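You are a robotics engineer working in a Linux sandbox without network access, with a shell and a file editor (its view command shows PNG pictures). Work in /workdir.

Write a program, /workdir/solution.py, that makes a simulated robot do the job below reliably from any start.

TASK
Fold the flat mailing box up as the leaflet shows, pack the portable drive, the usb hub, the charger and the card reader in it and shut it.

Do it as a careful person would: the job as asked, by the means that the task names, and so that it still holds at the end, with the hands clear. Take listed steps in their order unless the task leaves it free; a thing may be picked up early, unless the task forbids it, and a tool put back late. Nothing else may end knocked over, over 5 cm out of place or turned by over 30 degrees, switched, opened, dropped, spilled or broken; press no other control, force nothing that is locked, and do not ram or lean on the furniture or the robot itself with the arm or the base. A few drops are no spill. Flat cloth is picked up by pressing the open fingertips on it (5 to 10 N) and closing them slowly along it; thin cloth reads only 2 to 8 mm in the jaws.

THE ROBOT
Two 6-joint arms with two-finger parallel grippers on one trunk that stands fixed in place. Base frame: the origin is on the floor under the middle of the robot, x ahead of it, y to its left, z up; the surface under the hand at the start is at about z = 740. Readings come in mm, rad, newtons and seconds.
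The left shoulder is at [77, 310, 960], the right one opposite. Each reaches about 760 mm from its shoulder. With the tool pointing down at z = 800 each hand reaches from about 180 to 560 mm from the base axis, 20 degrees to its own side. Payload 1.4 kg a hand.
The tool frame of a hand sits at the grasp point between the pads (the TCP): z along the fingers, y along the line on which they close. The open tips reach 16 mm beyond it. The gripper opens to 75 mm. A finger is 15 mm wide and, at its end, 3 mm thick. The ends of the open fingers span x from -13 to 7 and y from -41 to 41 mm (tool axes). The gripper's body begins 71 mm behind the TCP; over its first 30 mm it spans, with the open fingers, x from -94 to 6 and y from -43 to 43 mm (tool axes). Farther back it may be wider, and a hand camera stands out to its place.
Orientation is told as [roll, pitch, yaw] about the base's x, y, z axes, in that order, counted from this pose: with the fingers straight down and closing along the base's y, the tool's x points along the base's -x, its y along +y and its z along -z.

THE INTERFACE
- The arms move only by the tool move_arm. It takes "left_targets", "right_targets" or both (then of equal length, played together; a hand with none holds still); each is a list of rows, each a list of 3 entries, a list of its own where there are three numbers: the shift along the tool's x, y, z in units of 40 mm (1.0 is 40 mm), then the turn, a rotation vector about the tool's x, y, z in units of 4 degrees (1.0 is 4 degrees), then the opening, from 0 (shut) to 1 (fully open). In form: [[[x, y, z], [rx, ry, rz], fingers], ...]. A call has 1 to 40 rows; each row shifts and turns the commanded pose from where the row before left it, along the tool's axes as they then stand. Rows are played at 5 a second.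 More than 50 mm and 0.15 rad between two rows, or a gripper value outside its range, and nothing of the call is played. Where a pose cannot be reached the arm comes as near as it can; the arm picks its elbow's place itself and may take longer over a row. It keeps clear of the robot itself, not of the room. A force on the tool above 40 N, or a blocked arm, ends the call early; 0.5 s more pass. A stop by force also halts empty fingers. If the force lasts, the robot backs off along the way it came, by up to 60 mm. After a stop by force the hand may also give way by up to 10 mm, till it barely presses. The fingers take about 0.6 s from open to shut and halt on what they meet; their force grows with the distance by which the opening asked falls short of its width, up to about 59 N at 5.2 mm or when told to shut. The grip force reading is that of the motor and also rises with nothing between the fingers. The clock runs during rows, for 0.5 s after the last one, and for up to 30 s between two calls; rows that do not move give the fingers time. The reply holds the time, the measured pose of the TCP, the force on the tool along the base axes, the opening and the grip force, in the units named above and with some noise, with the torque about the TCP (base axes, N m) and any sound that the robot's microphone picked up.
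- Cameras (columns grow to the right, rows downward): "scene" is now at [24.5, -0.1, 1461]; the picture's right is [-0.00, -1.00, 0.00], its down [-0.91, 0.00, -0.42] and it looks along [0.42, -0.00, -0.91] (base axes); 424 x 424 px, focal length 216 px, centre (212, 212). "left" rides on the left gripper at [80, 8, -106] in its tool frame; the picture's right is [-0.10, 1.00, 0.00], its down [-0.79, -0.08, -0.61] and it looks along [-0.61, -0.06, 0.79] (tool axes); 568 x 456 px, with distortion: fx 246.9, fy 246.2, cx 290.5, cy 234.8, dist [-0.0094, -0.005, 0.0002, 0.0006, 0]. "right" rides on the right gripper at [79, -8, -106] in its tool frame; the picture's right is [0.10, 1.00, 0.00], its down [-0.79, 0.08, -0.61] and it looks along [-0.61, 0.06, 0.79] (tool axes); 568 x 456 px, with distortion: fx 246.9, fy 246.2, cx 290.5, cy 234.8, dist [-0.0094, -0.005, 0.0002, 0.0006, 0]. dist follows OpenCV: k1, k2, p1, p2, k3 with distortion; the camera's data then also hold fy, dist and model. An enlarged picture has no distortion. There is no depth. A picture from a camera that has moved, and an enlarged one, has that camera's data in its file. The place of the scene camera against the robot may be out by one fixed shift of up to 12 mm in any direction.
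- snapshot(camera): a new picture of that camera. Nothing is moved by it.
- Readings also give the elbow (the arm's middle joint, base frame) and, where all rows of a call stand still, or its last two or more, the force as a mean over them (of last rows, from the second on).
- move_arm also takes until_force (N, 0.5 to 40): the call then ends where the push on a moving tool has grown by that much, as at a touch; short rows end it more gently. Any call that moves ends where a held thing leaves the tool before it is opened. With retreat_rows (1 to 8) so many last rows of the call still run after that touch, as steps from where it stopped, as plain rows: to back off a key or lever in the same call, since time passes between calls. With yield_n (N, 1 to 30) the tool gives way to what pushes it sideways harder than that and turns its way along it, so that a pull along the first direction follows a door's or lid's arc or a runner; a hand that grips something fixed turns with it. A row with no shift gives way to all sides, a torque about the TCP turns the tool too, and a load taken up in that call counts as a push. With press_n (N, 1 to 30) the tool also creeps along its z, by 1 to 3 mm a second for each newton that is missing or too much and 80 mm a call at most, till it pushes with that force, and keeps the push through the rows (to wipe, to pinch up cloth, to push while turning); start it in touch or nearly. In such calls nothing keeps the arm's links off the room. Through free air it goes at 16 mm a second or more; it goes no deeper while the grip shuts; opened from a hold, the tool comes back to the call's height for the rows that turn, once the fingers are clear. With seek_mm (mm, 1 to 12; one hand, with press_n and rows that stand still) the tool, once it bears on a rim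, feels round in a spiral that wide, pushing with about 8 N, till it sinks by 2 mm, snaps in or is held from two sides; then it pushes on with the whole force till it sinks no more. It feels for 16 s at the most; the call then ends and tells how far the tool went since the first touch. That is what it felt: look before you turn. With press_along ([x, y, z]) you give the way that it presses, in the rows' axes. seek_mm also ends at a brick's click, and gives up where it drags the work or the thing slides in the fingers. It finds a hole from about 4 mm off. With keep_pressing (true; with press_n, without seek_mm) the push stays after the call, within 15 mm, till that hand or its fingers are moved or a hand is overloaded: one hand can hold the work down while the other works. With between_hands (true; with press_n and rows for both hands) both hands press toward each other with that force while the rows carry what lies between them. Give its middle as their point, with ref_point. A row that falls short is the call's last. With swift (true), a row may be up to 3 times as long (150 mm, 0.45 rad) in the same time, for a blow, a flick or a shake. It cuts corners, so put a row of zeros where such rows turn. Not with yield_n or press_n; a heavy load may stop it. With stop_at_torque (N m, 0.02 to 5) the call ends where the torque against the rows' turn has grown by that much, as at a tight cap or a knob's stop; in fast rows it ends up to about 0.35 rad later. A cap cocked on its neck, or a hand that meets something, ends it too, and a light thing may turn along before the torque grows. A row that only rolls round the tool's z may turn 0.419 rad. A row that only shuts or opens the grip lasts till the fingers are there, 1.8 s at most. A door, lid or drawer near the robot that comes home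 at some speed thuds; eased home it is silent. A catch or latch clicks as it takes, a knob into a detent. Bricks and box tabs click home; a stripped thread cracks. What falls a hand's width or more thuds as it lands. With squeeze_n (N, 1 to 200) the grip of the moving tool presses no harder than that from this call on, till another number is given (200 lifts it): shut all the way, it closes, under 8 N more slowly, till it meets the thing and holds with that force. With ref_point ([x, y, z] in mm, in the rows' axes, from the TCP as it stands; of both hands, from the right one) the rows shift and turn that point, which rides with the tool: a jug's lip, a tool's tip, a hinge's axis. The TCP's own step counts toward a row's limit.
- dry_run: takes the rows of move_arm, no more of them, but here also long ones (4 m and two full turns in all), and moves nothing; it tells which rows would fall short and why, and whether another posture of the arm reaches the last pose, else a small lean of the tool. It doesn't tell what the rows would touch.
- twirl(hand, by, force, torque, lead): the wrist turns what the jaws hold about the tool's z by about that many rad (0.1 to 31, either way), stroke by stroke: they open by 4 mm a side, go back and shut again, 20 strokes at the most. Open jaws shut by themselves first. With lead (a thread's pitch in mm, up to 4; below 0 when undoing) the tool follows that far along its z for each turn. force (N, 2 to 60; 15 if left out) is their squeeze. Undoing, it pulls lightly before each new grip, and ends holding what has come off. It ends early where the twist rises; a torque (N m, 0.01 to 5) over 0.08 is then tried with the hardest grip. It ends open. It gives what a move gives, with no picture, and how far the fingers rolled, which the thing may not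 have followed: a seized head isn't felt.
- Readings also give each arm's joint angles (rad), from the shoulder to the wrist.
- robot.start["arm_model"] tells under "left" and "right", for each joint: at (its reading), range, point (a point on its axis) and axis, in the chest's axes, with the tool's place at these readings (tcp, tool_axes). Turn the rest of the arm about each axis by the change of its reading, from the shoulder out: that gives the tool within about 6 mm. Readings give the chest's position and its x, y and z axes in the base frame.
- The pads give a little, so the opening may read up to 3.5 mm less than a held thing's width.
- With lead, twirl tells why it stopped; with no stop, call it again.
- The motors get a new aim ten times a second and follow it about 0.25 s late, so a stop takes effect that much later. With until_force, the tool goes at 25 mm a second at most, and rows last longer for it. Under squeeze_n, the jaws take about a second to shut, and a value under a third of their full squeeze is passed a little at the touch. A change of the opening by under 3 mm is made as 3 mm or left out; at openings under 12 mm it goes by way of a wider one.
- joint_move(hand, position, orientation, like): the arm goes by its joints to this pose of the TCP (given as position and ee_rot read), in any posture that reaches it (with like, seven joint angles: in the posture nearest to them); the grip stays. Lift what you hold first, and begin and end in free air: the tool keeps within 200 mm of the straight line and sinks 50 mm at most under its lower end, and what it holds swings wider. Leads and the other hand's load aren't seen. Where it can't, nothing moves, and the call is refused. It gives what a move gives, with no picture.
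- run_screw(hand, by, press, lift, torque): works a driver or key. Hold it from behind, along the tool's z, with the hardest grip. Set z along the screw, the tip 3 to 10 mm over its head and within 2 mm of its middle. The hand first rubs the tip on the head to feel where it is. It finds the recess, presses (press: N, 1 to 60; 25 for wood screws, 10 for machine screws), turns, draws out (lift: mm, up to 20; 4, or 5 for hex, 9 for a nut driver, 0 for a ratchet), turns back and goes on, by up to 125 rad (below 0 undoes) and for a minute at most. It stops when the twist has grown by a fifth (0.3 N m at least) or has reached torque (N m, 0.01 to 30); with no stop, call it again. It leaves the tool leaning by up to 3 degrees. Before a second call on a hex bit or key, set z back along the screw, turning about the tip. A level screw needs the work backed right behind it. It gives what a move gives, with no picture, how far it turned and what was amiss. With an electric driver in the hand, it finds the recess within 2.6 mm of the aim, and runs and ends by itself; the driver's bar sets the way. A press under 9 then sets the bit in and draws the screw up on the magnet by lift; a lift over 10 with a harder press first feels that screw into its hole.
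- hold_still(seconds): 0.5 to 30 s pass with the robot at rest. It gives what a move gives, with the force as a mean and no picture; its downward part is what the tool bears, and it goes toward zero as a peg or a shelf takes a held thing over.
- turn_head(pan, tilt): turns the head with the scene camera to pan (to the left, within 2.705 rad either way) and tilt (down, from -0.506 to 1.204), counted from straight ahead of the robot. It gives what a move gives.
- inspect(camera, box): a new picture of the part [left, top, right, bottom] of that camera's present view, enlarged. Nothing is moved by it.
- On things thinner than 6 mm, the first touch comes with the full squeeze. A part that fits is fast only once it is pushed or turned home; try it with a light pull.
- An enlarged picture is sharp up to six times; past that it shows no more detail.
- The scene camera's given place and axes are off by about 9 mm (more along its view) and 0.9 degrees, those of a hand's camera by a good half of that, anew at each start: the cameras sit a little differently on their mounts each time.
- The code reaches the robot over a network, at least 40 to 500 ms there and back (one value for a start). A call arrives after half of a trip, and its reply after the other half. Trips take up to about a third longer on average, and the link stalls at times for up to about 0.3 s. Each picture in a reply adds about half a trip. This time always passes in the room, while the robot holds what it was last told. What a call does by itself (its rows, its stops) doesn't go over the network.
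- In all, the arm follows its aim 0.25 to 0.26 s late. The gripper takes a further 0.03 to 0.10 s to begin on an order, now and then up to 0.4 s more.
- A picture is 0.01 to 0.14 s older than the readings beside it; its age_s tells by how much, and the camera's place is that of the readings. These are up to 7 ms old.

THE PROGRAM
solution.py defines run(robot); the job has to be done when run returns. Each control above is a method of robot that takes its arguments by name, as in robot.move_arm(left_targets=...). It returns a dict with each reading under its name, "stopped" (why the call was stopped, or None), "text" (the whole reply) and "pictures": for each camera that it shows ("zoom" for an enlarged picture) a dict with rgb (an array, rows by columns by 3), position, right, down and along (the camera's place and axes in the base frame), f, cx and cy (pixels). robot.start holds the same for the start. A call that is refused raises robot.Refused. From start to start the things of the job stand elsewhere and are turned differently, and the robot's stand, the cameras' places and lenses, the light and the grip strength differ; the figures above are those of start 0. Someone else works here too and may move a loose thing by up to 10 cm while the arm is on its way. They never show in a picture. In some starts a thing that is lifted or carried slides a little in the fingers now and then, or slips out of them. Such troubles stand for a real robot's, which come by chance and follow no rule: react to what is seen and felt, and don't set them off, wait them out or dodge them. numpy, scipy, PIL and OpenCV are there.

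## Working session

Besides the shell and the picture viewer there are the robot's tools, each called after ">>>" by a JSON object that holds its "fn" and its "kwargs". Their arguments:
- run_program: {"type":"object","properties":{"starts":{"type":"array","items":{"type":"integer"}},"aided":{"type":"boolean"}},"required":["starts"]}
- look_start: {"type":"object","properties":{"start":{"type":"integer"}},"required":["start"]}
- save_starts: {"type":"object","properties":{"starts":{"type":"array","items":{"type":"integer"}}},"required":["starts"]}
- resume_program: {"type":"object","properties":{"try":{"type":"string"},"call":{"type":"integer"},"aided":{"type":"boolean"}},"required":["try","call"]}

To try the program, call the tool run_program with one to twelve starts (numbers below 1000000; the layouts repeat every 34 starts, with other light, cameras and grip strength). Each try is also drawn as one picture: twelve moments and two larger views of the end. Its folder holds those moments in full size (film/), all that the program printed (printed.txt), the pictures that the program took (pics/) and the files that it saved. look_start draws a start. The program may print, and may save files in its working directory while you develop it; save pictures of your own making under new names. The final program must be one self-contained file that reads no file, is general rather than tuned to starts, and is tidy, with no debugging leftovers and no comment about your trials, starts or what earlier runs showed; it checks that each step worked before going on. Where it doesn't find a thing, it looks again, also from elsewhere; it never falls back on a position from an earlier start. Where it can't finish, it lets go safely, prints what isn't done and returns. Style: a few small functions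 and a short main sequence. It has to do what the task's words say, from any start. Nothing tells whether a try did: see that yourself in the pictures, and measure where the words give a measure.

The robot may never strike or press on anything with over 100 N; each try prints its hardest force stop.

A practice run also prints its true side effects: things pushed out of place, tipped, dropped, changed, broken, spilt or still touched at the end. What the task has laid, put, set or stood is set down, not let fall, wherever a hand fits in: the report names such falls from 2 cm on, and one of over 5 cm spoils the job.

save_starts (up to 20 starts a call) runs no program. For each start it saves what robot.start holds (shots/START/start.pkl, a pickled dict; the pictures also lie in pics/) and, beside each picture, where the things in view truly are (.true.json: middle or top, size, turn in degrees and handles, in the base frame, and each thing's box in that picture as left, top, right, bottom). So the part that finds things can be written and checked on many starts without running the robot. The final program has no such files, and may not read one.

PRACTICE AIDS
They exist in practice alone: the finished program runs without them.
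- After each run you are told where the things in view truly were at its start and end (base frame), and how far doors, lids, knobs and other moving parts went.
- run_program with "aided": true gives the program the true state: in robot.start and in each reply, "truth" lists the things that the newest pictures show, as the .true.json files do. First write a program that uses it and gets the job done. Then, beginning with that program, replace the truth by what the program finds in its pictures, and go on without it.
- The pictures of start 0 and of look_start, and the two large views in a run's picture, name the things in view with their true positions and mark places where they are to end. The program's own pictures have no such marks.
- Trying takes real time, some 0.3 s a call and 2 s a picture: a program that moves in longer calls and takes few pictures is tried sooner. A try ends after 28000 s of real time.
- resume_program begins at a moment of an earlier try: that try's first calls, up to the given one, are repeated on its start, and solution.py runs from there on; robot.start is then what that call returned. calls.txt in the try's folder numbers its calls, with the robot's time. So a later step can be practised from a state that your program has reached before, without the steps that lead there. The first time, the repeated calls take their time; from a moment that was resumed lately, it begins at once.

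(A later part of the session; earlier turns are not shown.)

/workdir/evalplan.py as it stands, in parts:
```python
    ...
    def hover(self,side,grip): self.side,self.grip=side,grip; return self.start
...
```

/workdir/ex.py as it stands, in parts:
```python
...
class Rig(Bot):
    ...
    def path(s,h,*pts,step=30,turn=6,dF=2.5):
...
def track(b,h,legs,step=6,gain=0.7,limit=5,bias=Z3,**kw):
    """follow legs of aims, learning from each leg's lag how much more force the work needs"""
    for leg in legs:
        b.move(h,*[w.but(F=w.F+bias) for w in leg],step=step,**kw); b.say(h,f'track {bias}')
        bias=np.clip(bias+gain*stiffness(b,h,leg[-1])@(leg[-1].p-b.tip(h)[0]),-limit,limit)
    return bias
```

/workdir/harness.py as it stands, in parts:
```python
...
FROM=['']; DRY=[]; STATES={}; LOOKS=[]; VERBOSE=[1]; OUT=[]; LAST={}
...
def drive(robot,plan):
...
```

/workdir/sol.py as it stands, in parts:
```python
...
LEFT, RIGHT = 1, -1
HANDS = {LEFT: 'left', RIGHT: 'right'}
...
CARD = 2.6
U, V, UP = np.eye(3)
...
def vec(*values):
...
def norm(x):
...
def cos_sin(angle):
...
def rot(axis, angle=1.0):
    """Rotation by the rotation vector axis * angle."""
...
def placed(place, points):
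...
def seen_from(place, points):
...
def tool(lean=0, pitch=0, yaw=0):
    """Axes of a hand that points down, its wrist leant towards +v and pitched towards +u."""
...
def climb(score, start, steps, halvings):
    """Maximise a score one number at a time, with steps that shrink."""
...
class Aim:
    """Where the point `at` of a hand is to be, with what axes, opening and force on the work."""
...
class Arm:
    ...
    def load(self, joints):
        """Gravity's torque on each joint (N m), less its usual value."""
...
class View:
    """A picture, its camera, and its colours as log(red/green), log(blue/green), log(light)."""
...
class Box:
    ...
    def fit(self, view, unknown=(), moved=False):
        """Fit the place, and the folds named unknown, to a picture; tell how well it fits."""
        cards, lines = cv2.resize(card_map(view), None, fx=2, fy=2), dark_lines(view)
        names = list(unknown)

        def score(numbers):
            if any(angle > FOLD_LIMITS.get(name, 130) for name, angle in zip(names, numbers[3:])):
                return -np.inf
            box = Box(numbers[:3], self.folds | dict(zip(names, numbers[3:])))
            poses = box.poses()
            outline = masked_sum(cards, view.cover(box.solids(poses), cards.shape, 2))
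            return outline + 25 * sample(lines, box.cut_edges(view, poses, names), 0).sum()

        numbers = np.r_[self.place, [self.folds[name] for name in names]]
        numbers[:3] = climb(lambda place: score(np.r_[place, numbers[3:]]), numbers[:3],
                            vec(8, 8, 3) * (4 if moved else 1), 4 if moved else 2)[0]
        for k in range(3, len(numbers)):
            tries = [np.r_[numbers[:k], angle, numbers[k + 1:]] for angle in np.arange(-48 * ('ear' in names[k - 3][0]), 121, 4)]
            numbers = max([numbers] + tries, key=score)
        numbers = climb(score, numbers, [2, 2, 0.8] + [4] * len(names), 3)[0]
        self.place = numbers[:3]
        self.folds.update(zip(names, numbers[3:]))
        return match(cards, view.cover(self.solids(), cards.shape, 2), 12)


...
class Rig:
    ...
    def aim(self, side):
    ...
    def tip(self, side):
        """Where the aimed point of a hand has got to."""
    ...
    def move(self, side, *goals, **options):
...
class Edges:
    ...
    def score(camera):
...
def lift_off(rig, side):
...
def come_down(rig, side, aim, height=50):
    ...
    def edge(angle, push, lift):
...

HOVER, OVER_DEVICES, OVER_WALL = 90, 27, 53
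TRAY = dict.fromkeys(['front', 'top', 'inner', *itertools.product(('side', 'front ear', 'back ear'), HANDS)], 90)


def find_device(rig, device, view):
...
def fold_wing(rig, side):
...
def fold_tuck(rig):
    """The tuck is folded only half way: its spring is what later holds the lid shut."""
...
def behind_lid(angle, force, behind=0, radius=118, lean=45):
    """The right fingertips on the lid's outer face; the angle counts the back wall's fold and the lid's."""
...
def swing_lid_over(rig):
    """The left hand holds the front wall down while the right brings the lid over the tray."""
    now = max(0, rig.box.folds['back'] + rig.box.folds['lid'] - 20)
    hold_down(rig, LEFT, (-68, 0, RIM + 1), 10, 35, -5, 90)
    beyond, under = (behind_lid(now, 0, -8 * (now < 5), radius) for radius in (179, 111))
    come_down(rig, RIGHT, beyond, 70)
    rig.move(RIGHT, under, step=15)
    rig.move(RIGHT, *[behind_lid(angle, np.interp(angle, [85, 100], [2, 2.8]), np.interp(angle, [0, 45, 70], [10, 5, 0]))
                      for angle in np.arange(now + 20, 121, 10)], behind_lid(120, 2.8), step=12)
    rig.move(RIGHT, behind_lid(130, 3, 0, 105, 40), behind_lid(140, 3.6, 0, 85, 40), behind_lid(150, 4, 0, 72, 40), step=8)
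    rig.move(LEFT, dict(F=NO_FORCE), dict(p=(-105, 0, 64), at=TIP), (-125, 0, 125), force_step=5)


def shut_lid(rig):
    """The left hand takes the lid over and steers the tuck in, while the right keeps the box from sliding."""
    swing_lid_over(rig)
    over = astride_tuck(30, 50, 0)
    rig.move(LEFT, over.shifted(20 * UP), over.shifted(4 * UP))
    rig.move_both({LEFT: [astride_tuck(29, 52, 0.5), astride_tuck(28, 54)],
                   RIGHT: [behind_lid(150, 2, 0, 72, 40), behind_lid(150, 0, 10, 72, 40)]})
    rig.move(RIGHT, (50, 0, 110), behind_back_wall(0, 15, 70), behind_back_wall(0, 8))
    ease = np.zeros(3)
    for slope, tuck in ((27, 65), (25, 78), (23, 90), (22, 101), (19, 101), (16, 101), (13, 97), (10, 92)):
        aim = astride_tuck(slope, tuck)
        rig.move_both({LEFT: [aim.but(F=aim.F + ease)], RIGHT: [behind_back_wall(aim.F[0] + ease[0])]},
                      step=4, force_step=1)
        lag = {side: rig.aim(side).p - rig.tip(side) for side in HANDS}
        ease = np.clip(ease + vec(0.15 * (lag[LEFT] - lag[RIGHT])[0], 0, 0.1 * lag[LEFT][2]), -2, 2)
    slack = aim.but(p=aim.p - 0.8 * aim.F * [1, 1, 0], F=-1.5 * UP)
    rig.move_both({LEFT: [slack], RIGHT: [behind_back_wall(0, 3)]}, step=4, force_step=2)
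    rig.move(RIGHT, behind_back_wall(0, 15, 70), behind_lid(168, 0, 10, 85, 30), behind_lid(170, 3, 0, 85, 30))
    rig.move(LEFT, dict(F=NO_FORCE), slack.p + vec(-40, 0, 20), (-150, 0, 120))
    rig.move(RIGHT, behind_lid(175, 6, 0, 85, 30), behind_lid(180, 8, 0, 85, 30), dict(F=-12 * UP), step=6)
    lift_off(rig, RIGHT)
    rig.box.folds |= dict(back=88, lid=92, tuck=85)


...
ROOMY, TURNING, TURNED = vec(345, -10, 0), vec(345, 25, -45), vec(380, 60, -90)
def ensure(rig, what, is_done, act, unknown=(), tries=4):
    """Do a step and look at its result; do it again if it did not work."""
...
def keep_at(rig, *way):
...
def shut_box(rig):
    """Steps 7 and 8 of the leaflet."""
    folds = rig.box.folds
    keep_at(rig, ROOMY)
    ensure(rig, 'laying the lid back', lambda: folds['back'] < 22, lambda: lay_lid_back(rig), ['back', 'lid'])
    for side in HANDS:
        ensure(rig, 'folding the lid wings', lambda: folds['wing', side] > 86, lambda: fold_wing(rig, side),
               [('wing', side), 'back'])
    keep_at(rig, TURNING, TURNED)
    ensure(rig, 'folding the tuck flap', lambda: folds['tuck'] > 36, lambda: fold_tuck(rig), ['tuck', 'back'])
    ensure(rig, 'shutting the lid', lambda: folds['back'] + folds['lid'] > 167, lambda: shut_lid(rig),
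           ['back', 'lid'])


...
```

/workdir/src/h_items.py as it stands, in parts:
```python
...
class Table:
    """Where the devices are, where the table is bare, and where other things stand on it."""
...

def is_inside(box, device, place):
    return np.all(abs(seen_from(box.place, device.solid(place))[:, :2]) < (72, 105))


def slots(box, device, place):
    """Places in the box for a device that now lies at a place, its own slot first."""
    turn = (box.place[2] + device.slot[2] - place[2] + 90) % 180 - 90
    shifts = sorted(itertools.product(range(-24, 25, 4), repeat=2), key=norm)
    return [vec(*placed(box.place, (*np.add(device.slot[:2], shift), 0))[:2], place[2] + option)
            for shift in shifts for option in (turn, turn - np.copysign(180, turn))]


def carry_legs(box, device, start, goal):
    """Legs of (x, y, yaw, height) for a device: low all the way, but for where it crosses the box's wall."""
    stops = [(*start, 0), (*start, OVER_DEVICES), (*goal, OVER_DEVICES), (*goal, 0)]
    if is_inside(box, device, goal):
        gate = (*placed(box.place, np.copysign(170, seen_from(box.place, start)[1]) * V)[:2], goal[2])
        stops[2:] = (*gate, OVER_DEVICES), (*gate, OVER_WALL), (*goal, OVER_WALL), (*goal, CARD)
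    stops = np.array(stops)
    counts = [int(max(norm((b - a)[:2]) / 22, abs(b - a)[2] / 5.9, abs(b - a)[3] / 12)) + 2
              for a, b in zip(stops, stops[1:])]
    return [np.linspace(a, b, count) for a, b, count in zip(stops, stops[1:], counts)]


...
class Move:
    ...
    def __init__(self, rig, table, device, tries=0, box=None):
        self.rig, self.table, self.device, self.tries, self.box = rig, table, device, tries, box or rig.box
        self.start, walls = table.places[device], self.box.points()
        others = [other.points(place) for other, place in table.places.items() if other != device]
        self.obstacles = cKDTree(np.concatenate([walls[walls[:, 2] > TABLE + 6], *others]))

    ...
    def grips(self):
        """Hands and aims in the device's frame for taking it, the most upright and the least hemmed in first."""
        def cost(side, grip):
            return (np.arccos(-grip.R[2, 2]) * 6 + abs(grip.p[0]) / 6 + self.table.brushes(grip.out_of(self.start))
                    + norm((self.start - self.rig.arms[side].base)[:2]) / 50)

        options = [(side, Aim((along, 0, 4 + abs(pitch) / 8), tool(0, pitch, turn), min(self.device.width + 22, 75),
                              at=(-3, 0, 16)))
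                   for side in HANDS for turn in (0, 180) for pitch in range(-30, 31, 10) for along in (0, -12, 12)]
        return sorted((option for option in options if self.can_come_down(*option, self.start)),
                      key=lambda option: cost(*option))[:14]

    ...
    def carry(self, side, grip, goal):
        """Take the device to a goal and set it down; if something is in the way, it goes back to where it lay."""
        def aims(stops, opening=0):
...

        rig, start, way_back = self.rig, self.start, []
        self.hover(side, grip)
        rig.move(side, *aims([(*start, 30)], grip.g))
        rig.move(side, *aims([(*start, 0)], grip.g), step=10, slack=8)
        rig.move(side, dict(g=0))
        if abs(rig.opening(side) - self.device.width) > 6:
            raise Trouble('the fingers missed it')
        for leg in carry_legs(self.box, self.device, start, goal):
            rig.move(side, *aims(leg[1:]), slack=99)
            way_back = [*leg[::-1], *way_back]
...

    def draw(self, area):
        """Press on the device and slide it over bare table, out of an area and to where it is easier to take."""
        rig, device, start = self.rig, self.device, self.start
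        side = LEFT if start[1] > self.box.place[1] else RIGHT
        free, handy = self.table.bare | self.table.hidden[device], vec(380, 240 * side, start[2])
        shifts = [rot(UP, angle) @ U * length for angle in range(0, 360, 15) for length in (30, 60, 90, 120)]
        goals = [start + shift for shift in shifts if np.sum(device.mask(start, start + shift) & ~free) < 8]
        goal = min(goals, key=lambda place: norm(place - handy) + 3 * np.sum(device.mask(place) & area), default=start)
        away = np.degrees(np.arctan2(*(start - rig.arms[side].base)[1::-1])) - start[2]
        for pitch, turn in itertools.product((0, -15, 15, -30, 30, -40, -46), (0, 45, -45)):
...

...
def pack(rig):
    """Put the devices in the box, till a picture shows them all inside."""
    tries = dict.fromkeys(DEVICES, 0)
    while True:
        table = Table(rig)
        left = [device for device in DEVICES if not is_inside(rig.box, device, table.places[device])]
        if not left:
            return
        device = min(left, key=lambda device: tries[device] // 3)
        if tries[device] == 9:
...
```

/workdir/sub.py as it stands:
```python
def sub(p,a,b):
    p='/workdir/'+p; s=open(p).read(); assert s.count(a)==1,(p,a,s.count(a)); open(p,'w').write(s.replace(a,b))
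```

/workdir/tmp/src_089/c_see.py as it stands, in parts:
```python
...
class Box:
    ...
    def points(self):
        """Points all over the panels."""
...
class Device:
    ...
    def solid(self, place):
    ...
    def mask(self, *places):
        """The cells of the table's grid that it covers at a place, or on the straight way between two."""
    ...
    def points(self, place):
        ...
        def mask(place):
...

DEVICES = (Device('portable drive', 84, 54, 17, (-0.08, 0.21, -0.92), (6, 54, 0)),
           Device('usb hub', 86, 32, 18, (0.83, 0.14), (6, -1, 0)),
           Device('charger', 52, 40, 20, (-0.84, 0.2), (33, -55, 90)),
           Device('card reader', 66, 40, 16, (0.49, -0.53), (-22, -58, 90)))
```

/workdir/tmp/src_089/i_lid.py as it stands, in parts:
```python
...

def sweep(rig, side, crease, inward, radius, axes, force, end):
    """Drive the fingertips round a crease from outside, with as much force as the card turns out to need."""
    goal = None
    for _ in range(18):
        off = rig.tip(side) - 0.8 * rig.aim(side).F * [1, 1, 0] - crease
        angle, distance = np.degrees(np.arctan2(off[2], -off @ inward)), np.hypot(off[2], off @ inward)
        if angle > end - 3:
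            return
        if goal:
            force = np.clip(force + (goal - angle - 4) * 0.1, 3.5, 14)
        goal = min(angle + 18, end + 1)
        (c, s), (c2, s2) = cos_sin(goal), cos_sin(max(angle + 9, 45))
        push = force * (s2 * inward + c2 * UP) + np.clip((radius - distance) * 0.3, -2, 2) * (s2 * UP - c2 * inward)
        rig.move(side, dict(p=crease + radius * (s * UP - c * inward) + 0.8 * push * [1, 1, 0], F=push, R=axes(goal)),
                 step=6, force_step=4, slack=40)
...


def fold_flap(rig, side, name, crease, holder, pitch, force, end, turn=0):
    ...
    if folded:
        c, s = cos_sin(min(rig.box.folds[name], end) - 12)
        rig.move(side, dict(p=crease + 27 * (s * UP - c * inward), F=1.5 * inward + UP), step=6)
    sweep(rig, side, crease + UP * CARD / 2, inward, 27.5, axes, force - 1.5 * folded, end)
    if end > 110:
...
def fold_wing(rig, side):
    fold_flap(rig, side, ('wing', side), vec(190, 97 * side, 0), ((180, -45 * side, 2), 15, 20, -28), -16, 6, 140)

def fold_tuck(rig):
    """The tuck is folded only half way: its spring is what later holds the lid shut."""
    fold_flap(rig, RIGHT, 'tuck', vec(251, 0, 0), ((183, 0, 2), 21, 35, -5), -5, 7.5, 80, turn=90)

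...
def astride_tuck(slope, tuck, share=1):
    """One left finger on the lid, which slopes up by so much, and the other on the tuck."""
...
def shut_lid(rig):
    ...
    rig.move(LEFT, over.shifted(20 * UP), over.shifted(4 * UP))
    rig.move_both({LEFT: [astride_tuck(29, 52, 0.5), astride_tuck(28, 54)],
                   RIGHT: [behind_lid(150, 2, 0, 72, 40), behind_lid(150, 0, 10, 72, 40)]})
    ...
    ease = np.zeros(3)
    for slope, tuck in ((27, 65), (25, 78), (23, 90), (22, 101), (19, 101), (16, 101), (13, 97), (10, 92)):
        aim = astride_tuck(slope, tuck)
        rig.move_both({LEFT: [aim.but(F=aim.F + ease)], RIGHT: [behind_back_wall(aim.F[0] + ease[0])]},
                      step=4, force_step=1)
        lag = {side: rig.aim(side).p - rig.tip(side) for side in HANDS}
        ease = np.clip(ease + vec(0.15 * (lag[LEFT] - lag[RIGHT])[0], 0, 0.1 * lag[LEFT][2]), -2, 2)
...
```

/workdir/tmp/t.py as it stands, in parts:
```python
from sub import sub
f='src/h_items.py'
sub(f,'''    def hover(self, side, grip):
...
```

```bash
cd /workdir && cat > tmp/e1.py <<'EOF'
import sys; sys.path.insert(0,'/workdir')
from sub import sub
# slots
sub('src/c_see.py',"(-0.08, 0.21, -0.92), (6, 54, 0))","(-0.08, 0.21, -0.92), (26, 39))")
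sub('src/c_see.py',"(0.83, 0.14), (6, -1, 0))","(0.83, 0.14), (-31, 39))")
sub('src/c_see.py',"(-0.84, 0.2), (33, -55, 90))","(-0.84, 0.2), (31, -50))")
sub('src/c_see.py',"(0.49, -0.53), (-22, -58, 90))","(0.49, -0.53), (-25, -48))")
sub('src/h_items.py','''def is_inside(box, device, place):
    return np.all(abs(seen_from(box.place, device.solid(place))[:, :2]) < (72, 105))


def slots(box, device, place):
    """Places in the box for a device that now lies at a place, its own slot first."""
    turn = (box.place[2] + device.slot[2] - place[2] + 90) % 180 - 90
    shifts = sorted(itertools.product(range(-24, 25, 4), repeat=2), key=norm)
    return [vec(*placed(box.place, (*np.add(device.slot[:2], shift), 0))[:2], place[2] + option)
            for shift in shifts for option in (turn, turn - np.copysign(180, turn))]
''','''def is_inside(box, device, place, margin=-14):
    """Whether a device lies within the room that the tuck and the wings leave it, by a margin."""
    u, v, _ = seen_from(box.place, device.solid(place)).T
    return min(u) > -57 + margin and max(u) < 70 - max(margin, -3) and max(abs(v)) < 91 - margin


def slots(box, device, place):
    """Places across the box for a device that now lies at a place, its own slot first."""
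    turn = (box.place[2] - place[2]) % 180 - 90
    shifts = sorted(itertools.product(range(-24, 25, 4), repeat=2), key=norm)
    goals = [vec(*placed(box.place, (*np.add(device.slot, shift), 0))[:2], place[2] + option)
             for shift in shifts for option in (turn, turn - np.copysign(180, turn))]
    return [goal for goal in goals if is_inside(box, device, goal, 5)]
''')
sub('src/h_items.py','''    if is_inside(box, device, goal):
        gate''','''    if is_inside(box, device, start):
        stops = np.add(stops, (0, 0, 0, CARD))
    elif is_inside(box, device, goal):
        gate''')
sub('src/h_items.py','''        self.start, walls = table.places[device], self.box.points()
''','''        self.start, walls = table.places[device], self.box.points()
        self.in_box = is_inside(self.box, device, self.start)
''')
sub('src/h_items.py','''        options = [(side, Aim((along, 0, 4 + abs(pitch) / 8), tool(0, pitch, turn), min(self.device.width + 22, 75),
                              at=(-3, 0, 16)))
''','''        opening = min(self.device.width + (12 if self.in_box else 22), 75)
        options = [(side, Aim((along, 0, 4 + abs(pitch) / 8), tool(0, pitch, turn), opening, at=(-3, 0, 16)))
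''')
sub('src/h_items.py','''        rig, start, way_back = self.rig, self.start, []
        self.hover(side, grip)
        rig.move(side, *aims([(*start, 30)], grip.g))
        rig.move(side, *aims([(*start, 0)], grip.g), step=10, slack=8)
''','''        rig, legs, way_back = self.rig, carry_legs(self.box, self.device, self.start, goal), []
        self.hover(side, grip)
        rig.move(side, *aims([(*self.start, 60), (*self.start, 30)], grip.g))
        rig.move(side, *aims(legs[0][:1], grip.g), step=10, slack=8)
''')
sub('src/h_items.py',"        for leg in carry_legs(self.box, self.device, start, goal):\n            rig.move","        for leg in legs:\n            rig.move")
sub('src/h_items.py','''    def draw(self, area):
        """Press on the device and slide it over bare table, out of an area and to where it is easier to take."""
        rig, device, start = self.rig, self.device, self.start
        side = LEFT if start[1] > self.box.place[1] else RIGHT
        free, handy = self.table.bare | self.table.hidden[device], vec(380, 240 * side, start[2])
        shifts = [rot(UP, angle) @ U * length for angle in range(0, 360, 15) for length in (30, 60, 90, 120)]
        goals = [start + shift for shift in shifts if np.sum(device.mask(start, start + shift) & ~free) < 8]
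        goal = min(goals, key=lambda place: norm(place - handy) + 3 * np.sum(device.mask(place) & area), default=start)
        away =''','''    def handier_place(self, side, area):
        """A place that the device can be slid to over bare table, out of an area and easier to take it from."""
        device, start = self.device, self.start
        free, handy = self.table.bare | self.table.hidden[device], vec(380, 240 * side, start[2])
        shifts = [rot(UP, angle) @ U * length for angle in range(0, 360, 15) for length in (30, 60, 90, 120)]
        goals = [start + shift for shift in shifts if np.sum(device.mask(start, start + shift) & ~free) < 8]
        return min(goals, key=lambda place: norm(place - handy) + 3 * np.sum(device.mask(place) & area), default=start)

    def draw(self, area):
        """Press on the device and slide it: in the box to its slot, else to a handier place."""
        rig, device, start = self.rig, self.device, self.start
        side = LEFT if start[1] > self.box.place[1] else RIGHT
        goal = vec(*slots(self.box, device, start)[0][:2], start[2]) if self.in_box else self.handier_place(side, area)
        away =''')
sub('src/h_items.py','''    """Put the devices in the box, till a picture shows them all inside."""
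    tries = dict.fromkeys(DEVICES, 0)
    while True:
        table = Table(rig)
        left = [device for device in DEVICES if not is_inside(rig.box, device, table.places[device])]
        if not left:
            return
''','''    """Put the devices in the box, till a picture shows them all inside and out of the flaps' way."""
    tries = dict.fromkeys(DEVICES, 0)
    while True:
        table = Table(rig)
        left = [device for device, place in table.places.items()
                if not is_inside(rig.box, device, place, 0 if tries[device] < 5 else -14)]
        if not left:
            return
''')
# sweep
sub('src/i_lid.py','''def sweep(rig, side, crease, inward, radius, axes, force, end):
    """Drive the fingertips round a crease from outside, with as much force as the card turns out to need."""
    goal = None
    for _ in range(18):
        off = rig.tip(side) - 0.8 * rig.aim(side).F * [1, 1, 0] - crease
        angle, distance = np.degrees(np.arctan2(off[2], -off @ inward)), np.hypot(off[2], off @ inward)
        if angle > end - 3:
            return
        if goal:
            force = np.clip(force + (goal - angle - 4) * 0.1, 3.5, 14)
        goal = min(angle + 18, end + 1)
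        (c, s), (c2, s2) = cos_sin(goal), cos_sin(max(angle + 9, 45))
        push = force * (s2 * inward + c2 * UP) + np.clip((radius - distance) * 0.3, -2, 2) * (s2 * UP - c2 * inward)
''','''def sweep(rig, side, crease, inward, axes, force, rest, end):
    """Drive the fingertips round a crease from outside, with as much force as the card turns out to need.

    The push leans towards the crease, which keeps the fingers from slipping over the flap's edge.
    """
    goal, more, radius = None, 0, 26.5
    for _ in range(20):
        off = rig.tip(side) - 0.8 * rig.aim(side).F * [1, 1, 0] - crease
        angle, distance = np.degrees(np.arctan2(off[2], -off @ inward)), np.hypot(off[2], off @ inward)
        if angle > end - 3:
            return
        if goal:
            more = np.clip(0.8 * more + (goal - angle - 4) * 0.08, -1.5, 7)
        goal = min(angle + 16, end + 1)
        size = (force + np.interp(angle, [20, 45], [1.8, 0])) * np.clip(goal / max(rest, 1) - 1, 0.15, 1) + more
        (c, s), (c2, s2) = cos_sin(goal), cos_sin(max(angle + np.interp(angle, [35, 75], [9, 25]), 45))
        push = size * (s2 * inward + c2 * UP) + np.clip((radius - distance) * 0.3, -2, 2) * (s2 * UP - c2 * inward)
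''')
sub('src/i_lid.py',"sweep(rig, side, crease + UP * CARD / 2, inward, 27.5, axes, force - 1.5 * folded, end)","sweep(rig, side, crease + UP * CARD / 2, inward, axes, force, rig.box.folds[name] * folded, end)")
sub('src/i_lid.py',"-16, 6, 140)","-16, 4.8, 140)")
sub('src/i_lid.py',"-5, 7.5, 80, turn=90)","-5, 6.2, 85, turn=90)")
sub('src/i_lid.py',"F=1.5 * inward + UP), step=6)","F=0.7 * inward), step=6)")
sub('src/i_lid.py',"((27, 65), (25, 78), (23, 90), (22, 101), (19, 101), (16, 101), (13, 97), (10, 92))","((29, 65), (28, 78), (28, 90), (27, 101), (26, 103), (22, 103), (19, 101), (16, 101), (13, 97), (10, 92))")
sub('src/i_lid.py',"                      step=4, force_step=1)\n","                      step=4, force_step=1, slack=14)\n")
sub('src/i_lid.py',"[astride_tuck(29, 52, 0.5), astride_tuck(28, 54)]","[astride_tuck(30, 52, 0.5), astride_tuck(29, 54)]")
EOF
python3 tmp/e1.py && ./build.sh && cat evalplan.py
```

```text
1762 sol.py
"""offline: staging and packing plans on the saved overviews (pictures are repainted after each move)"""
from evalitems import *
import fake2,sol,copy
ims=[]; _draw=Move.draw
for n in (NS if len(sys.argv)<2 else map(int,sys.argv[1:])):
    v,place,tp,T=load(n); rig=Rig(fake2.Fake(n)); rig.box=Box(place); t0=time.time()
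    rig.scene_view=lambda *a:v
    sol.Table=Table; table=Table(rig); off=(tp-place)*[1,1,0]
    # shift everything to the true frame
    k=np.round(off[:2]/CELL).astype(int); rig.box.place=place+off
    table.bare=np.roll(table.bare,k,(0,1)); table.clutter=np.roll(table.clutter,k,(0,1)); table.places={d:p+off for d,p in table.places.items()}
    sol.Table=lambda rig:table; log=[]; old=dict(table.places); moves=[]
    def fake_carry(self,side,grip,goal):
        d=self.device; p=table.places[d]; pitch=np.degrees(np.arccos(-grip.R[2,2])); skew=(np.degrees(np.arctan2(grip.R[0,1],grip.R[1,1]))+90)%180-90
        log.append(f"{d.name.split()[-1][:3]}{'L' if side>0 else 'R'} p{pitch:.0f}"+(f' s{skew:.0f}' if abs(skew)>1 else '')+(f' a{grip.p[0]:.0f}' if grip.p[0] else '')+(f" b{table.brushes(grip.out_of(p)):.1f}" if table.brushes(grip.out_of(p))>0.05 else '')+(f' ->{goal[0]:.0f},{goal[1]:.0f}' if not is_inside(rig.box,d,goal) else f" off{norm(seen_from(rig.box.place,goal)[:2]-d.slot[:2]):.0f}")+f' t{goal[2]-p[2]:.0f}')
        table.bare=table.bare|(cv2.dilate(np.uint8(d.mask(table.places[d])),np.ones((7,7)))>0); table.places[d]=goal; table.bare&=cv2.dilate(np.uint8(d.mask(table.places[d])),np.ones((7,7)))==0; table.hidden[d]=widened(d.mask(goal),12)
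    Move.carry=fake_carry; table.hidden={d:np.roll(m,k,(0,1)) for d,m in table.hidden.items()}
    def hover(self,side,grip): self.side,self.grip=side,grip; return self.start
    def draw(self,area):
        got=[]; rig.move=lambda side,*g,**k: got.append(g); _draw(self,area); goal=vec(*placed(rig.box.place,got[2][1])[:2],self.start[2]); log.append('DRAW'); fake_carry(self,self.side,self.grip,goal)
    Move.look_closely=hover; Move.draw=draw; rig.let_go=lambda:None; rig.look=lambda *a:None
    bare0=table.bare.copy()
    first,work=choose_work(rig); area=work_area(rig,first,work); clear_way(rig,first,work)
    left=[d.name for d in DEVICES if np.any(table.lies_in(d,area))]; staged=dict(table.places)
    log.append('||'); rig.box=Box(work,TRAY|dict(back=38))
    try:
        pack(rig)
    except GiveUp as e: log.append(repr(e))
    print(n,HANDS[first],work[:2],'; '.join(log),'STILL' if left else '',left or '',f'{time.time()-t0:.0f}s')
    im=np.dstack([bare0*110+area*70,bare0*110+table.clutter*0,bare0*110+table.clutter*140]).astype(np.uint8)
    for d in DEVICES:
        im[grid_mask(d.solid(old[d])[:4])>0]=(0,200,200); im[grid_mask(d.solid(staged[d])[:4])>0]=(0,255,0)
    im=np.ascontiguousarray(im[::-1,::-1][40:205,20:255]); cv2.putText(im,str(n),(3,15),0,0.5,(255,255,255)); ims.append(im)
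while len(ims)%4: ims.append(0*ims[0])
cv2.imwrite('tmp/a.png',cv2.resize(np.vstack([np.hstack(ims[i:i+4]) for i in range(0,len(ims),4)]),None,fx=1.5,fy=1.5))
```

```bash
cd /workdir && cat > tmp/e2.py <<'EOF'
import sys; sys.path.insert(0,'/workdir')
from sub import sub
sub('src/h_items.py','''def is_inside(box, device, place, margin=-14):
    """Whether a device lies within the room that the tuck and the wings leave it, by a margin."""
    u, v, _ = seen_from(box.place, device.solid(place)).T
    return min(u) > -57 + margin and max(u) < 70 - max(margin, -3) and max(abs(v)) < 91 - margin
''','''def is_inside(box, device, place, room=WITHIN_WALLS):
    u, v, _ = seen_from(box.place, device.solid(place)).T
    return np.all(vec(-min(u), max(u), max(abs(v))) < room)
''')
sub('src/h_items.py',"is_inside(box, device, goal, 5)","is_inside(box, device, goal, WELL_CLEAR)")
sub('src/h_items.py',"0 if tries[device] < 5 else -14)","CLEAR_OF_FLAPS if tries[device] < 5 else WITHIN_WALLS)")
sub('src/h_items.py',"HOVER, OVER_DEVICES, OVER_WALL = 90, 27, 53\n","HOVER, OVER_DEVICES, OVER_WALL = 90, 27, 53\n# How far a device in the box may reach to the front, the back and the sides.\nWITHIN_WALLS, CLEAR_OF_FLAPS, WELL_CLEAR = (72, 73, 105), (57, 70, 91), (52, 62, 86)\n")
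sub('src/c_see.py','''        numbers = np.r_[self.place, [self.folds[name] for name in names]]
        numbers[:3] = climb(lambda place: score(np.r_[place, numbers[3:]]), numbers[:3],
                            vec(8, 8, 3) * (4 if moved else 1), 4 if moved else 2)[0]
        for k in range(3, len(numbers)):
            tries = [np.r_[numbers[:k], angle, numbers[k + 1:]] for angle in np.arange(-48 * ('ear' in names[k - 3][0]), 121, 4)]
            numbers = max([numbers] + tries, key=score)
        numbers = climb(score, numbers, [2, 2, 0.8] + [4] * len(names), 3)[0]
''','''        def refined(angles):
            steps, halvings = (vec(32, 32, 12), 4) if moved else (vec(8, 8, 3), 2)
            numbers = np.r_[climb(lambda place: score(np.r_[place, angles]), self.place, steps, halvings)[0], angles]
            for k, name in enumerate(names, 3):
                tries = [np.r_[numbers[:k], angle, numbers[k + 1:]] for angle in range(-48 * ('ear' in name[0]), 121, 4)]
                numbers = max([numbers] + tries, key=score)
            return climb(score, numbers, [2, 2, 0.8] + [4] * len(names), 3)[0]

        expected = vec(*(self.folds[name] for name in names))
        sprung_back = [0.55 * expected] * ('lid' in names)
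        numbers = max(map(refined, [expected, *sprung_back]), key=score)
''')
sub('src/i_lid.py','''    rig.move(RIGHT, behind_lid(175, 6, 0, 85, 30), behind_lid(180, 8, 0, 85, 30), dict(F=-12 * UP), step=6)
    lift_off(rig, RIGHT)
    rig.box.folds |= dict(back=88, lid=92, tuck=85)
''','''    press_lid_home(rig, 12)


def press_lid_home(rig, force):
    rig.move(RIGHT, behind_lid(175, 6, 0, 85, 30), behind_lid(180, 8, 0, 85, 30), dict(F=-force * UP), step=6)
    lift_off(rig, RIGHT)
    rig.box.folds |= dict(back=88, lid=92, tuck=85)


def lid_angle(box):
    return box.folds['back'] + box.folds['lid']


def close_box(rig):
    """Shut the lid; one whose tuck is in already needs only a firmer press."""
    if lid_angle(rig.box) < 160:
        shut_lid(rig)
    else:
        come_down(rig, RIGHT, behind_lid(165, 0, 10, 85, 30))
        press_lid_home(rig, 18)
''')
sub('src/i_lid.py',"now = max(0, rig.box.folds['back'] + rig.box.folds['lid'] - 20)","now = max(0, lid_angle(rig.box) - 20)")
sub('src/j_main.py',"""lambda: folds['back'] + folds['lid'] > 167, lambda: shut_lid(rig),
           ['back', 'lid'])""","""lambda: lid_angle(rig.box) > 176, lambda: close_box(rig), ['back', 'lid'], 5)""")
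EOF
python3 tmp/e2.py && ./build.sh && sed -i 's/d.slot\[:2\]/d.slot/' evalplan.py && cat > tmp/t.py <<'EOF'
import sys,pickle; sys.path.insert(0,'/workdir')
import sol,copy,numpy as np
from sol import *
np.set_printoptions(precision=1,suppress=True)
for r in ('095_start3','095_start2','095_start7','089_start5','095_start1'):
    for L in pickle.load(open(f'runs/{r}/looks.pkl','rb')):
        if 'lid' in L['unknown']:
            v=View(L['pic']); v.camera=L['camera']; b=copy.deepcopy(L['prior']); q=b.fit(v,L['unknown'],L['moved'])
            print(r,L['prior'].place,round(L['prior'].folds['back']),round(L['prior'].folds['lid']),'->',b.place,round(q,2),round(b.folds['back']),round(b.folds['lid']),L['place'])
EOF
python3 tmp/t.py; cat > solution.py <<'EOF'
import sys; sys.path.insert(0,'/workdir')
from harness import *
FROM[0]='095_start'
def plan(rig):
    folds=rig.box.folds
    for side in HANDS:
        ensure(rig, 'folding the lid wings', lambda: folds['wing', side] > 86, lambda: fold_wing(rig, side), [('wing', side), 'back'])
    keep_at(rig, TURNING, TURNED)
    ensure(rig, 'folding the tuck flap', lambda: folds['tuck'] > 36, lambda: fold_tuck(rig), ['tuck', 'back'])
    ensure(rig, 'shutting the lid', lambda: lid_angle(rig.box) > 176, lambda: close_box(rig), ['back', 'lid'], 5)
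    print('ALL DONE')
def run(robot): drive(robot,plan)
EOF
(python3 evalplan.py > tmp/evalplan.txt 2>&1 &)
```

```text
1783 sol.py
095_start3 [353.5   9.8   1.9] 38 2 -> [350.   13.5   1.7] 0.8 33 -2 [357.  13.   2.]
095_start3 [344.8  -6.8   0.7] 13 0 -> [344.8  -6.8   0.8] 0.86 6 0 [351.  -8.   1.]
095_start3 [389.8  59.2 -88.8] 88 92 -> [390.5  56.2 -89.5] 0.69 50 49 [397.  55. -89.]
095_start3 [390.5  35.2 -89.2] 84 13 -> [392.8  71.5 -87.7] 0.55 80 7 [399.  73. -89.]
095_start3 [393.2  53.  -89.1] 83 16 -> [393.2  71.8 -87.5] 0.54 76 12 [399.  74. -89.]
095_start3 [393.5  54.  -89. ] 83 16 -> [395.2  75.5 -86.9] 0.59 68 23 [401.  77. -89.]
095_start2 [366.  -85.8   0.5] 38 2 -> [362.  -85.2  -0.1] 0.84 32 0 [365. -85.   0.]
095_start2 [343.5 -13.5  -1.1] 13 0 -> [344.  -13.8  -1.1] 0.85 6 0 [347. -13.  -1.]
095_start2 [381.   56.8 -88.4] 88 92 -> [381.2  63.  -88.8] 0.83 90 92 [385.  65. -89.]
095_start7 [370.  -84.8   2. ] 38 2 -> [366.2 -84.8   1.1] 0.82 32 -1 [369. -88.   1.]
095_start7 [344.8  -9.8  -0.6] 13 0 -> [345.  -10.   -0.6] 0.83 8 -2 [348. -13.  -1.]
095_start7 [377.8  61.8 -88.4] 88 92 -> [379.   76.2 -89. ] 0.87 86 88 [382.  72. -89.]
089_start5 [387.  -48.8   0.2] 38 2 -> [389.  -46.2   1.3] 0.85 35 -6 [387. -33.   1.]
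089_start5 [346.8 -11.5  -0.3] 13 0 -> [346.5 -11.5  -0.3] 0.85 7 0 [345.   1.   0.]
089_start5 [380.2  56.8 -88.5] 88 92 -> [380.8  65.2 -88.4] 0.84 92 92 [379.  81. -88.]
095_start1 [376.   26.   -1.7] 38 2 -> [374.5  26.   -2.3] 0.85 32 1 [374.  33.  -2.]
095_start1 [345.2  -8.8   0.6] 13 0 -> [345.2  -9.    0.6] 0.84 7 0 [344.  -2.   0.]
```

>>> {"fn": "resume_program", "kwargs": {"try": "095_start1", "call": 485, "aided": true}}

```text
start 1: the program ran to its end; ended at 1074 s after 92 calls; force stops 1, the hardest at 40 N; side effects: none; picture: runs/096_start1/film.png
truly, at the start (base frame, mm): flat mailing box middle [379.0, 31.0, 741.0], turned -93.0 degrees; portable drive middle [301.0, 248.0, 748.0], turned 171.0 degrees; flat mailing box inside top [381.0, 31.0, 743.0], turned -93.0 degrees; usb hub middle [391.0, 274.0, 749.0], turned -171.0 degrees; charger middle [383.0, -193.0, 750.0], turned -93.0 degrees; card reader middle [550.0, -190.0, 748.0], turned 34.0 degrees; flat mailing box right front ear middle [276.0, -87.0, 741.0], turned to -0.0 degrees (shut 90.0, open 0.0); flat mailing box right side middle [372.0, -93.0, 741.0], turned to 0.0 degrees (shut 90.0, open 0.0); flat mailing box front wall middle [285.0, 36.0, 741.0], turned to -0.0 degrees (shut 90.0, open 0.0); flat mailing box wall top middle [259.0, 38.0, 741.0], turned to -0.0 degrees (shut 90.0, open 0.0); flat mailing box inner wall middle [234.0, 39.0, 741.0], turned to -0.0 degrees (shut 90.0, open 0.0); flat mailing box right back ear middle [466.0, -98.0, 741.0], turned to 0.0 degrees (shut 90.0, open 0.0); flat mailing box left front ear middle [290.0, 160.0, 741.0], turned to -0.0 degrees (shut 90.0, open 0.0); flat mailing box back wall middle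 [474.0, 26.0, 741.0], turned to -0.0 degrees (shut 90.0, open 0.0); flat mailing box left side middle [386.0, 155.0, 741.0], turned to 0.0 degrees (shut 90.0, open 0.0); flat mailing box right lid wing middle [559.0, -93.0, 741.0], turned to 0.0 degrees (shut 90.0, open 0.0)
truly, at the end (base frame, mm): flat mailing box middle [396.0, 42.0, 741.0], turned -179.0 degrees; portable drive middle [462.0, 42.0, 751.0], turned -7.0 degrees; flat mailing box inside top [396.0, 41.0, 743.0], turned -179.0 degrees; usb hub middle [396.0, 41.0, 752.0], turned -179.0 degrees; charger middle [341.0, 10.0, 753.0], turned -86.0 degrees; card reader middle [337.0, 65.0, 751.0], turned 91.0 degrees; air bulb middle [295.0, 485.0, 784.0], turned -90.0 degrees; key brush middle [295.0, 545.0, 781.0], turned -90.0 degrees; lens pen middle [295.0, 605.0, 773.0], turned -90.0 degrees; flat mailing box lid flap middle [402.0, -218.0, 768.0], turned to 47.4 degrees (shut 90.0, open 0.0); purple cloth middle [496.0, 396.0, 760.0], its own corners [[442.0, 322.0, 742.0], [510.0, 369.0, 741.0], [621.0, 391.0, 741.0], [391.0, 477.0, 741.0]], 31% lying open; flat mailing box right lid wing middle [286.0, -146.0, 750.0], turned to 1.4 degrees (shut 90.0, open 0.0); supply tester middle [220.0, -660.0, 751.0], turned -176.0 degrees; flat mailing box right front ear middle [321.0, 109.0, 764.0], turned to 89.6 degrees (shut 90.0, open 0.0); flat mailing box wall top middle [394.0, 111.0, 786.0], turned to 92.2 degrees (shut 90.0, open 0.0); flat mailing box front wall middle [394.0, 114.0, 764.0], turned to 89.4 degrees (shut 90.0, open 0.0)
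truly, parts that move: flat mailing box right front ear turns from 90 (shut) to 0 (open) degrees: -0 at the start, -50.1 to 158.5 on the way, 89.6 at the end; flat mailing box right side turns from 90 (shut) to 0 (open) degrees: 0 at the start, 0 to 153.8 on the way, 89.7 at the end; flat mailing box front wall turns from 90 (shut) to 0 (open) degrees: -0 at the start, -0 to 102.3 on the way, 89.4 at the end; flat mailing box wall top turns from 90 (shut) to 0 (open) degrees: -0 at the start, -0 to 98.6 on the way, 92.2 at the end; flat mailing box inner wall turns from 90 (shut) to 0 (open) degrees: -0 at the start, -0 to 110.9 on the way, 86.9 at the end; flat mailing box right back ear turns from 90 (shut) to 0 (open) degrees: 0 at the start, -50 to 172.1 on the way, 86.3 at the end; flat mailing box left front ear turns from 90 (shut) to 0 (open) degrees: -0 at the start, -38.8 to 153.2 on the way, 89.6 at the end; flat mailing box back wall turns from 90 (shut) to 0 (open) degrees: -0 at the start, -1.2 to 34.5 on the way, 4.2 at the end
state from /workdir/runs/095_start7/rigs.pkl 900.4
shutting the lid: the left hand is not where it should be
shutting the lid: the left hand is not where it should be
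shutting the lid: the left hand is not where it should be
shutting the lid: the left hand is not where it should be
shutting the lid: the left hand is not where it should be
ENDED GiveUp('shutting the lid') [('plan', 10), ('ensure', 1730)]
end t=1073 calls=92 real=196 cpu=11
```

```bash
cd /workdir && sed -i "s/FROM\[0\]='095_start'/FROM[0]='095_start1'/" solution.py && cat tmp/evalplan.txt
```

```text
1 left [371.  25.] ||; driL p0 off0 t8; hubL p0 off0 t-9; chaR p0 off0 t98; reaR p10 off0 t-36   3s
2 right [371. -75.] DRAW; hubL p30 s-74 ->510,173 t0; chaR p20 ->528,-334 t0; ||; driL p0 off0 t-42; hubL p0 off0 t3; chaR p0 off0 t-24; reaR p0 off0 t19   4s
3 left [351.   0.] ||; driL p0 off0 t-4; hubL p20 b0.1 off0 t-57; chaR p0 off0 t45; reaR p20 off0 t87   2s
4 right [371. -75.] hubL p30 ->372,242 t0; ||; driL p0 off0 t-46; hubL p0 a-12 off0 t42; chaR p0 off0 t69; reaR p0 off0 t146   3s
7 right [371. -75.] driL p0 ->348,170 t0; DRAW; hubL p40 s85 ->521,136 t0; ||; driL p0 off0 t-36; hubL p10 off0 t24; chaR p0 off0 t0; reaR p0 off0 t123   7s
9 right [391.   0.] ||; driL p0 b1.1 off0 t-82; hubL p20 off0 t-105; chaR p0 off0 t24; reaR p0 off0 t18   5s
10 right [ 351. -100.] driL p0 ->288,134 t0; DRAW; hubL p0 s-31 ->215,122 t0; ||; driL p0 off0 t-22; hubL p0 a-12 off0 t0; chaR p0 a12 off0 t-60; reaR p0 off0 t28   8s
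12 left [351. -25.] hubL p0 ->408,206 t0; DRAW; reaR p30 s88 ->498,-242 t0; ||; driL p0 off0 t16; hubL p0 off0 t-100; chaR p0 off0 t112; reaR p10 off0 t-7   8s
14 right [391. -50.] DRAW; hubL p46 s-65 ->571,170 t0; DRAW; reaR p46 s20 ->617,-302 t0; ||; driL p0 off0 t-52; hubL p20 b0.3 off0 t-8; chaR p0 off0 t16; reaR p20 off0 t64   7s
15 right [351.   0.] ||; driL p0 off0 t-76; hubL p0 off0 t-101; chaR p0 off0 t126; reaR p0 off0 t-4   5s
17 left [391.  25.] chaR p0 ->360,-202 t0; ||; driL p0 off0 t-93; hubL p30 off0 t-98; chaR p0 off0 t0; reaR p10 off0 t111   7s
18 left [391.  25.] reaR p0 ->516,-190 t0; ||; driL p0 off0 t-104; hubL p10 off0 t-112; chaR p0 off0 t-29; reaR p0 off0 t16   7s
```

>>> {"fn": "resume_program", "kwargs": {"try": "095_start1", "call": 485, "aided": true}}

```text
start 1: the program ran to its end; ended at 1134 s after 117 calls; force stops 0; side effects: none; picture: runs/097_start1/film.png
truly, at the start (base frame, mm): flat mailing box middle [379.0, 31.0, 741.0], turned -93.0 degrees; portable drive middle [301.0, 248.0, 748.0], turned 171.0 degrees; flat mailing box inside top [381.0, 31.0, 743.0], turned -93.0 degrees; usb hub middle [391.0, 274.0, 749.0], turned -171.0 degrees; charger middle [383.0, -193.0, 750.0], turned -93.0 degrees; card reader middle [550.0, -190.0, 748.0], turned 34.0 degrees; flat mailing box right front ear middle [276.0, -87.0, 741.0], turned to -0.0 degrees (shut 90.0, open 0.0); flat mailing box right side middle [372.0, -93.0, 741.0], turned to 0.0 degrees (shut 90.0, open 0.0); flat mailing box front wall middle [285.0, 36.0, 741.0], turned to -0.0 degrees (shut 90.0, open 0.0); flat mailing box wall top middle [259.0, 38.0, 741.0], turned to -0.0 degrees (shut 90.0, open 0.0); flat mailing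 box inner wall middle [234.0, 39.0, 741.0], turned to -0.0 degrees (shut 90.0, open 0.0); flat mailing box right back ear middle [466.0, -98.0, 741.0], turned to 0.0 degrees (shut 90.0, open 0.0); flat mailing box left front ear middle [290.0, 160.0, 741.0], turned to -0.0 degrees (shut 90.0, open 0.0); flat mailing box back wall middle [474.0, 26.0, 741.0], turned to -0.0 degrees (shut 90.0, open 0.0); flat mailing box left side middle [386.0, 155.0, 741.0], turned to 0.0 degrees (shut 90.0, open 0.0); flat mailing box right lid wing middle [559.0, -93.0, 741.0], turned to 0.0 degrees (shut 90.0, open 0.0)
truly, at the end (base frame, mm): flat mailing box middle [387.0, 80.0, 741.0], turned -179.0 degrees; portable drive middle [440.0, 75.0, 751.0], turned 1.0 degrees; flat mailing box inside top [387.0, 78.0, 743.0], turned -179.0 degrees; usb hub middle [386.0, 78.0, 752.0], turned -179.0 degrees; air bulb middle [295.0, 485.0, 784.0], turned -90.0 degrees; key brush middle [295.0, 545.0, 781.0], turned -90.0 degrees; lens pen middle [295.0, 605.0, 773.0], turned -90.0 degrees; purple cloth middle [496.0, 396.0, 760.0], its own corners [[442.0, 322.0, 742.0], [510.0, 369.0, 741.0], [621.0, 391.0, 741.0], [391.0, 477.0, 741.0]], 31% lying open; flat mailing box wall top middle [386.0, 149.0, 787.0], turned to 89.1 degrees (shut 90.0, open 0.0); flat mailing box front wall middle [386.0, 152.0, 764.0], turned to 89.4 degrees (shut 90.0, open 0.0); supply tester middle [220.0, -660.0, 751.0], turned -176.0 degrees; flat mailing box inner wall middle [386.0, 145.0, 765.0], turned to 90.0 degrees (shut 90.0, open 0.0); flat mailing box lid flap middle [386.0, 140.0, 769.0], turned to 86.9 degrees (shut 90.0, open 0.0); flat mailing box right side middle [285.0, 79.0, 764.0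], turned to 89.7 degrees (shut 90.0, open 0.0); flat mailing box right lid wing middle [291.0, 75.0, 770.0], turned to 94.7 degrees (shut 90.0, open 0.0); wide supply plug middle [76.0, -656.0, 745.0], turned 165.0 degrees
truly, parts that move: flat mailing box right front ear turns from 90 (shut) to 0 (open) degrees: -0 at the start, -0 to 90 on the way, 89.6 at the end; flat mailing box right side turns from 90 (shut) to 0 (open) degrees: 0 at the start, 0 to 89.7 on the way, 89.7 at the end; flat mailing box front wall turns from 90 (shut) to 0 (open) degrees: -0 at the start, -0 to 90.5 on the way, 89.4 at the end; flat mailing box wall top turns from 90 (shut) to 0 (open) degrees: -0 at the start, -0 to 90.6 on the way, 89.1 at the end; flat mailing box inner wall turns from 90 (shut) to 0 (open) degrees: -0 at the start, -0 to 90 on the way, 90 at the end; flat mailing box right back ear turns from 90 (shut) to 0 (open) degrees: 0 at the start, 0 to 91.4 on the way, 89.4 at the end; flat mailing box left front ear turns from 90 (shut) to 0 (open) degrees: -0 at the start, -0 to -0 on the way, -0 at the end; flat mailing box back wall turns from 90 (shut) to 0 (open) degrees: -0 at the start, -0.1 to 90.6 on the way, 87.2 at the end
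state from /workdir/runs/095_start1/rigs.pkl 899.7
ALL DONE
end t=1133 calls=117 real=281 cpu=12
```

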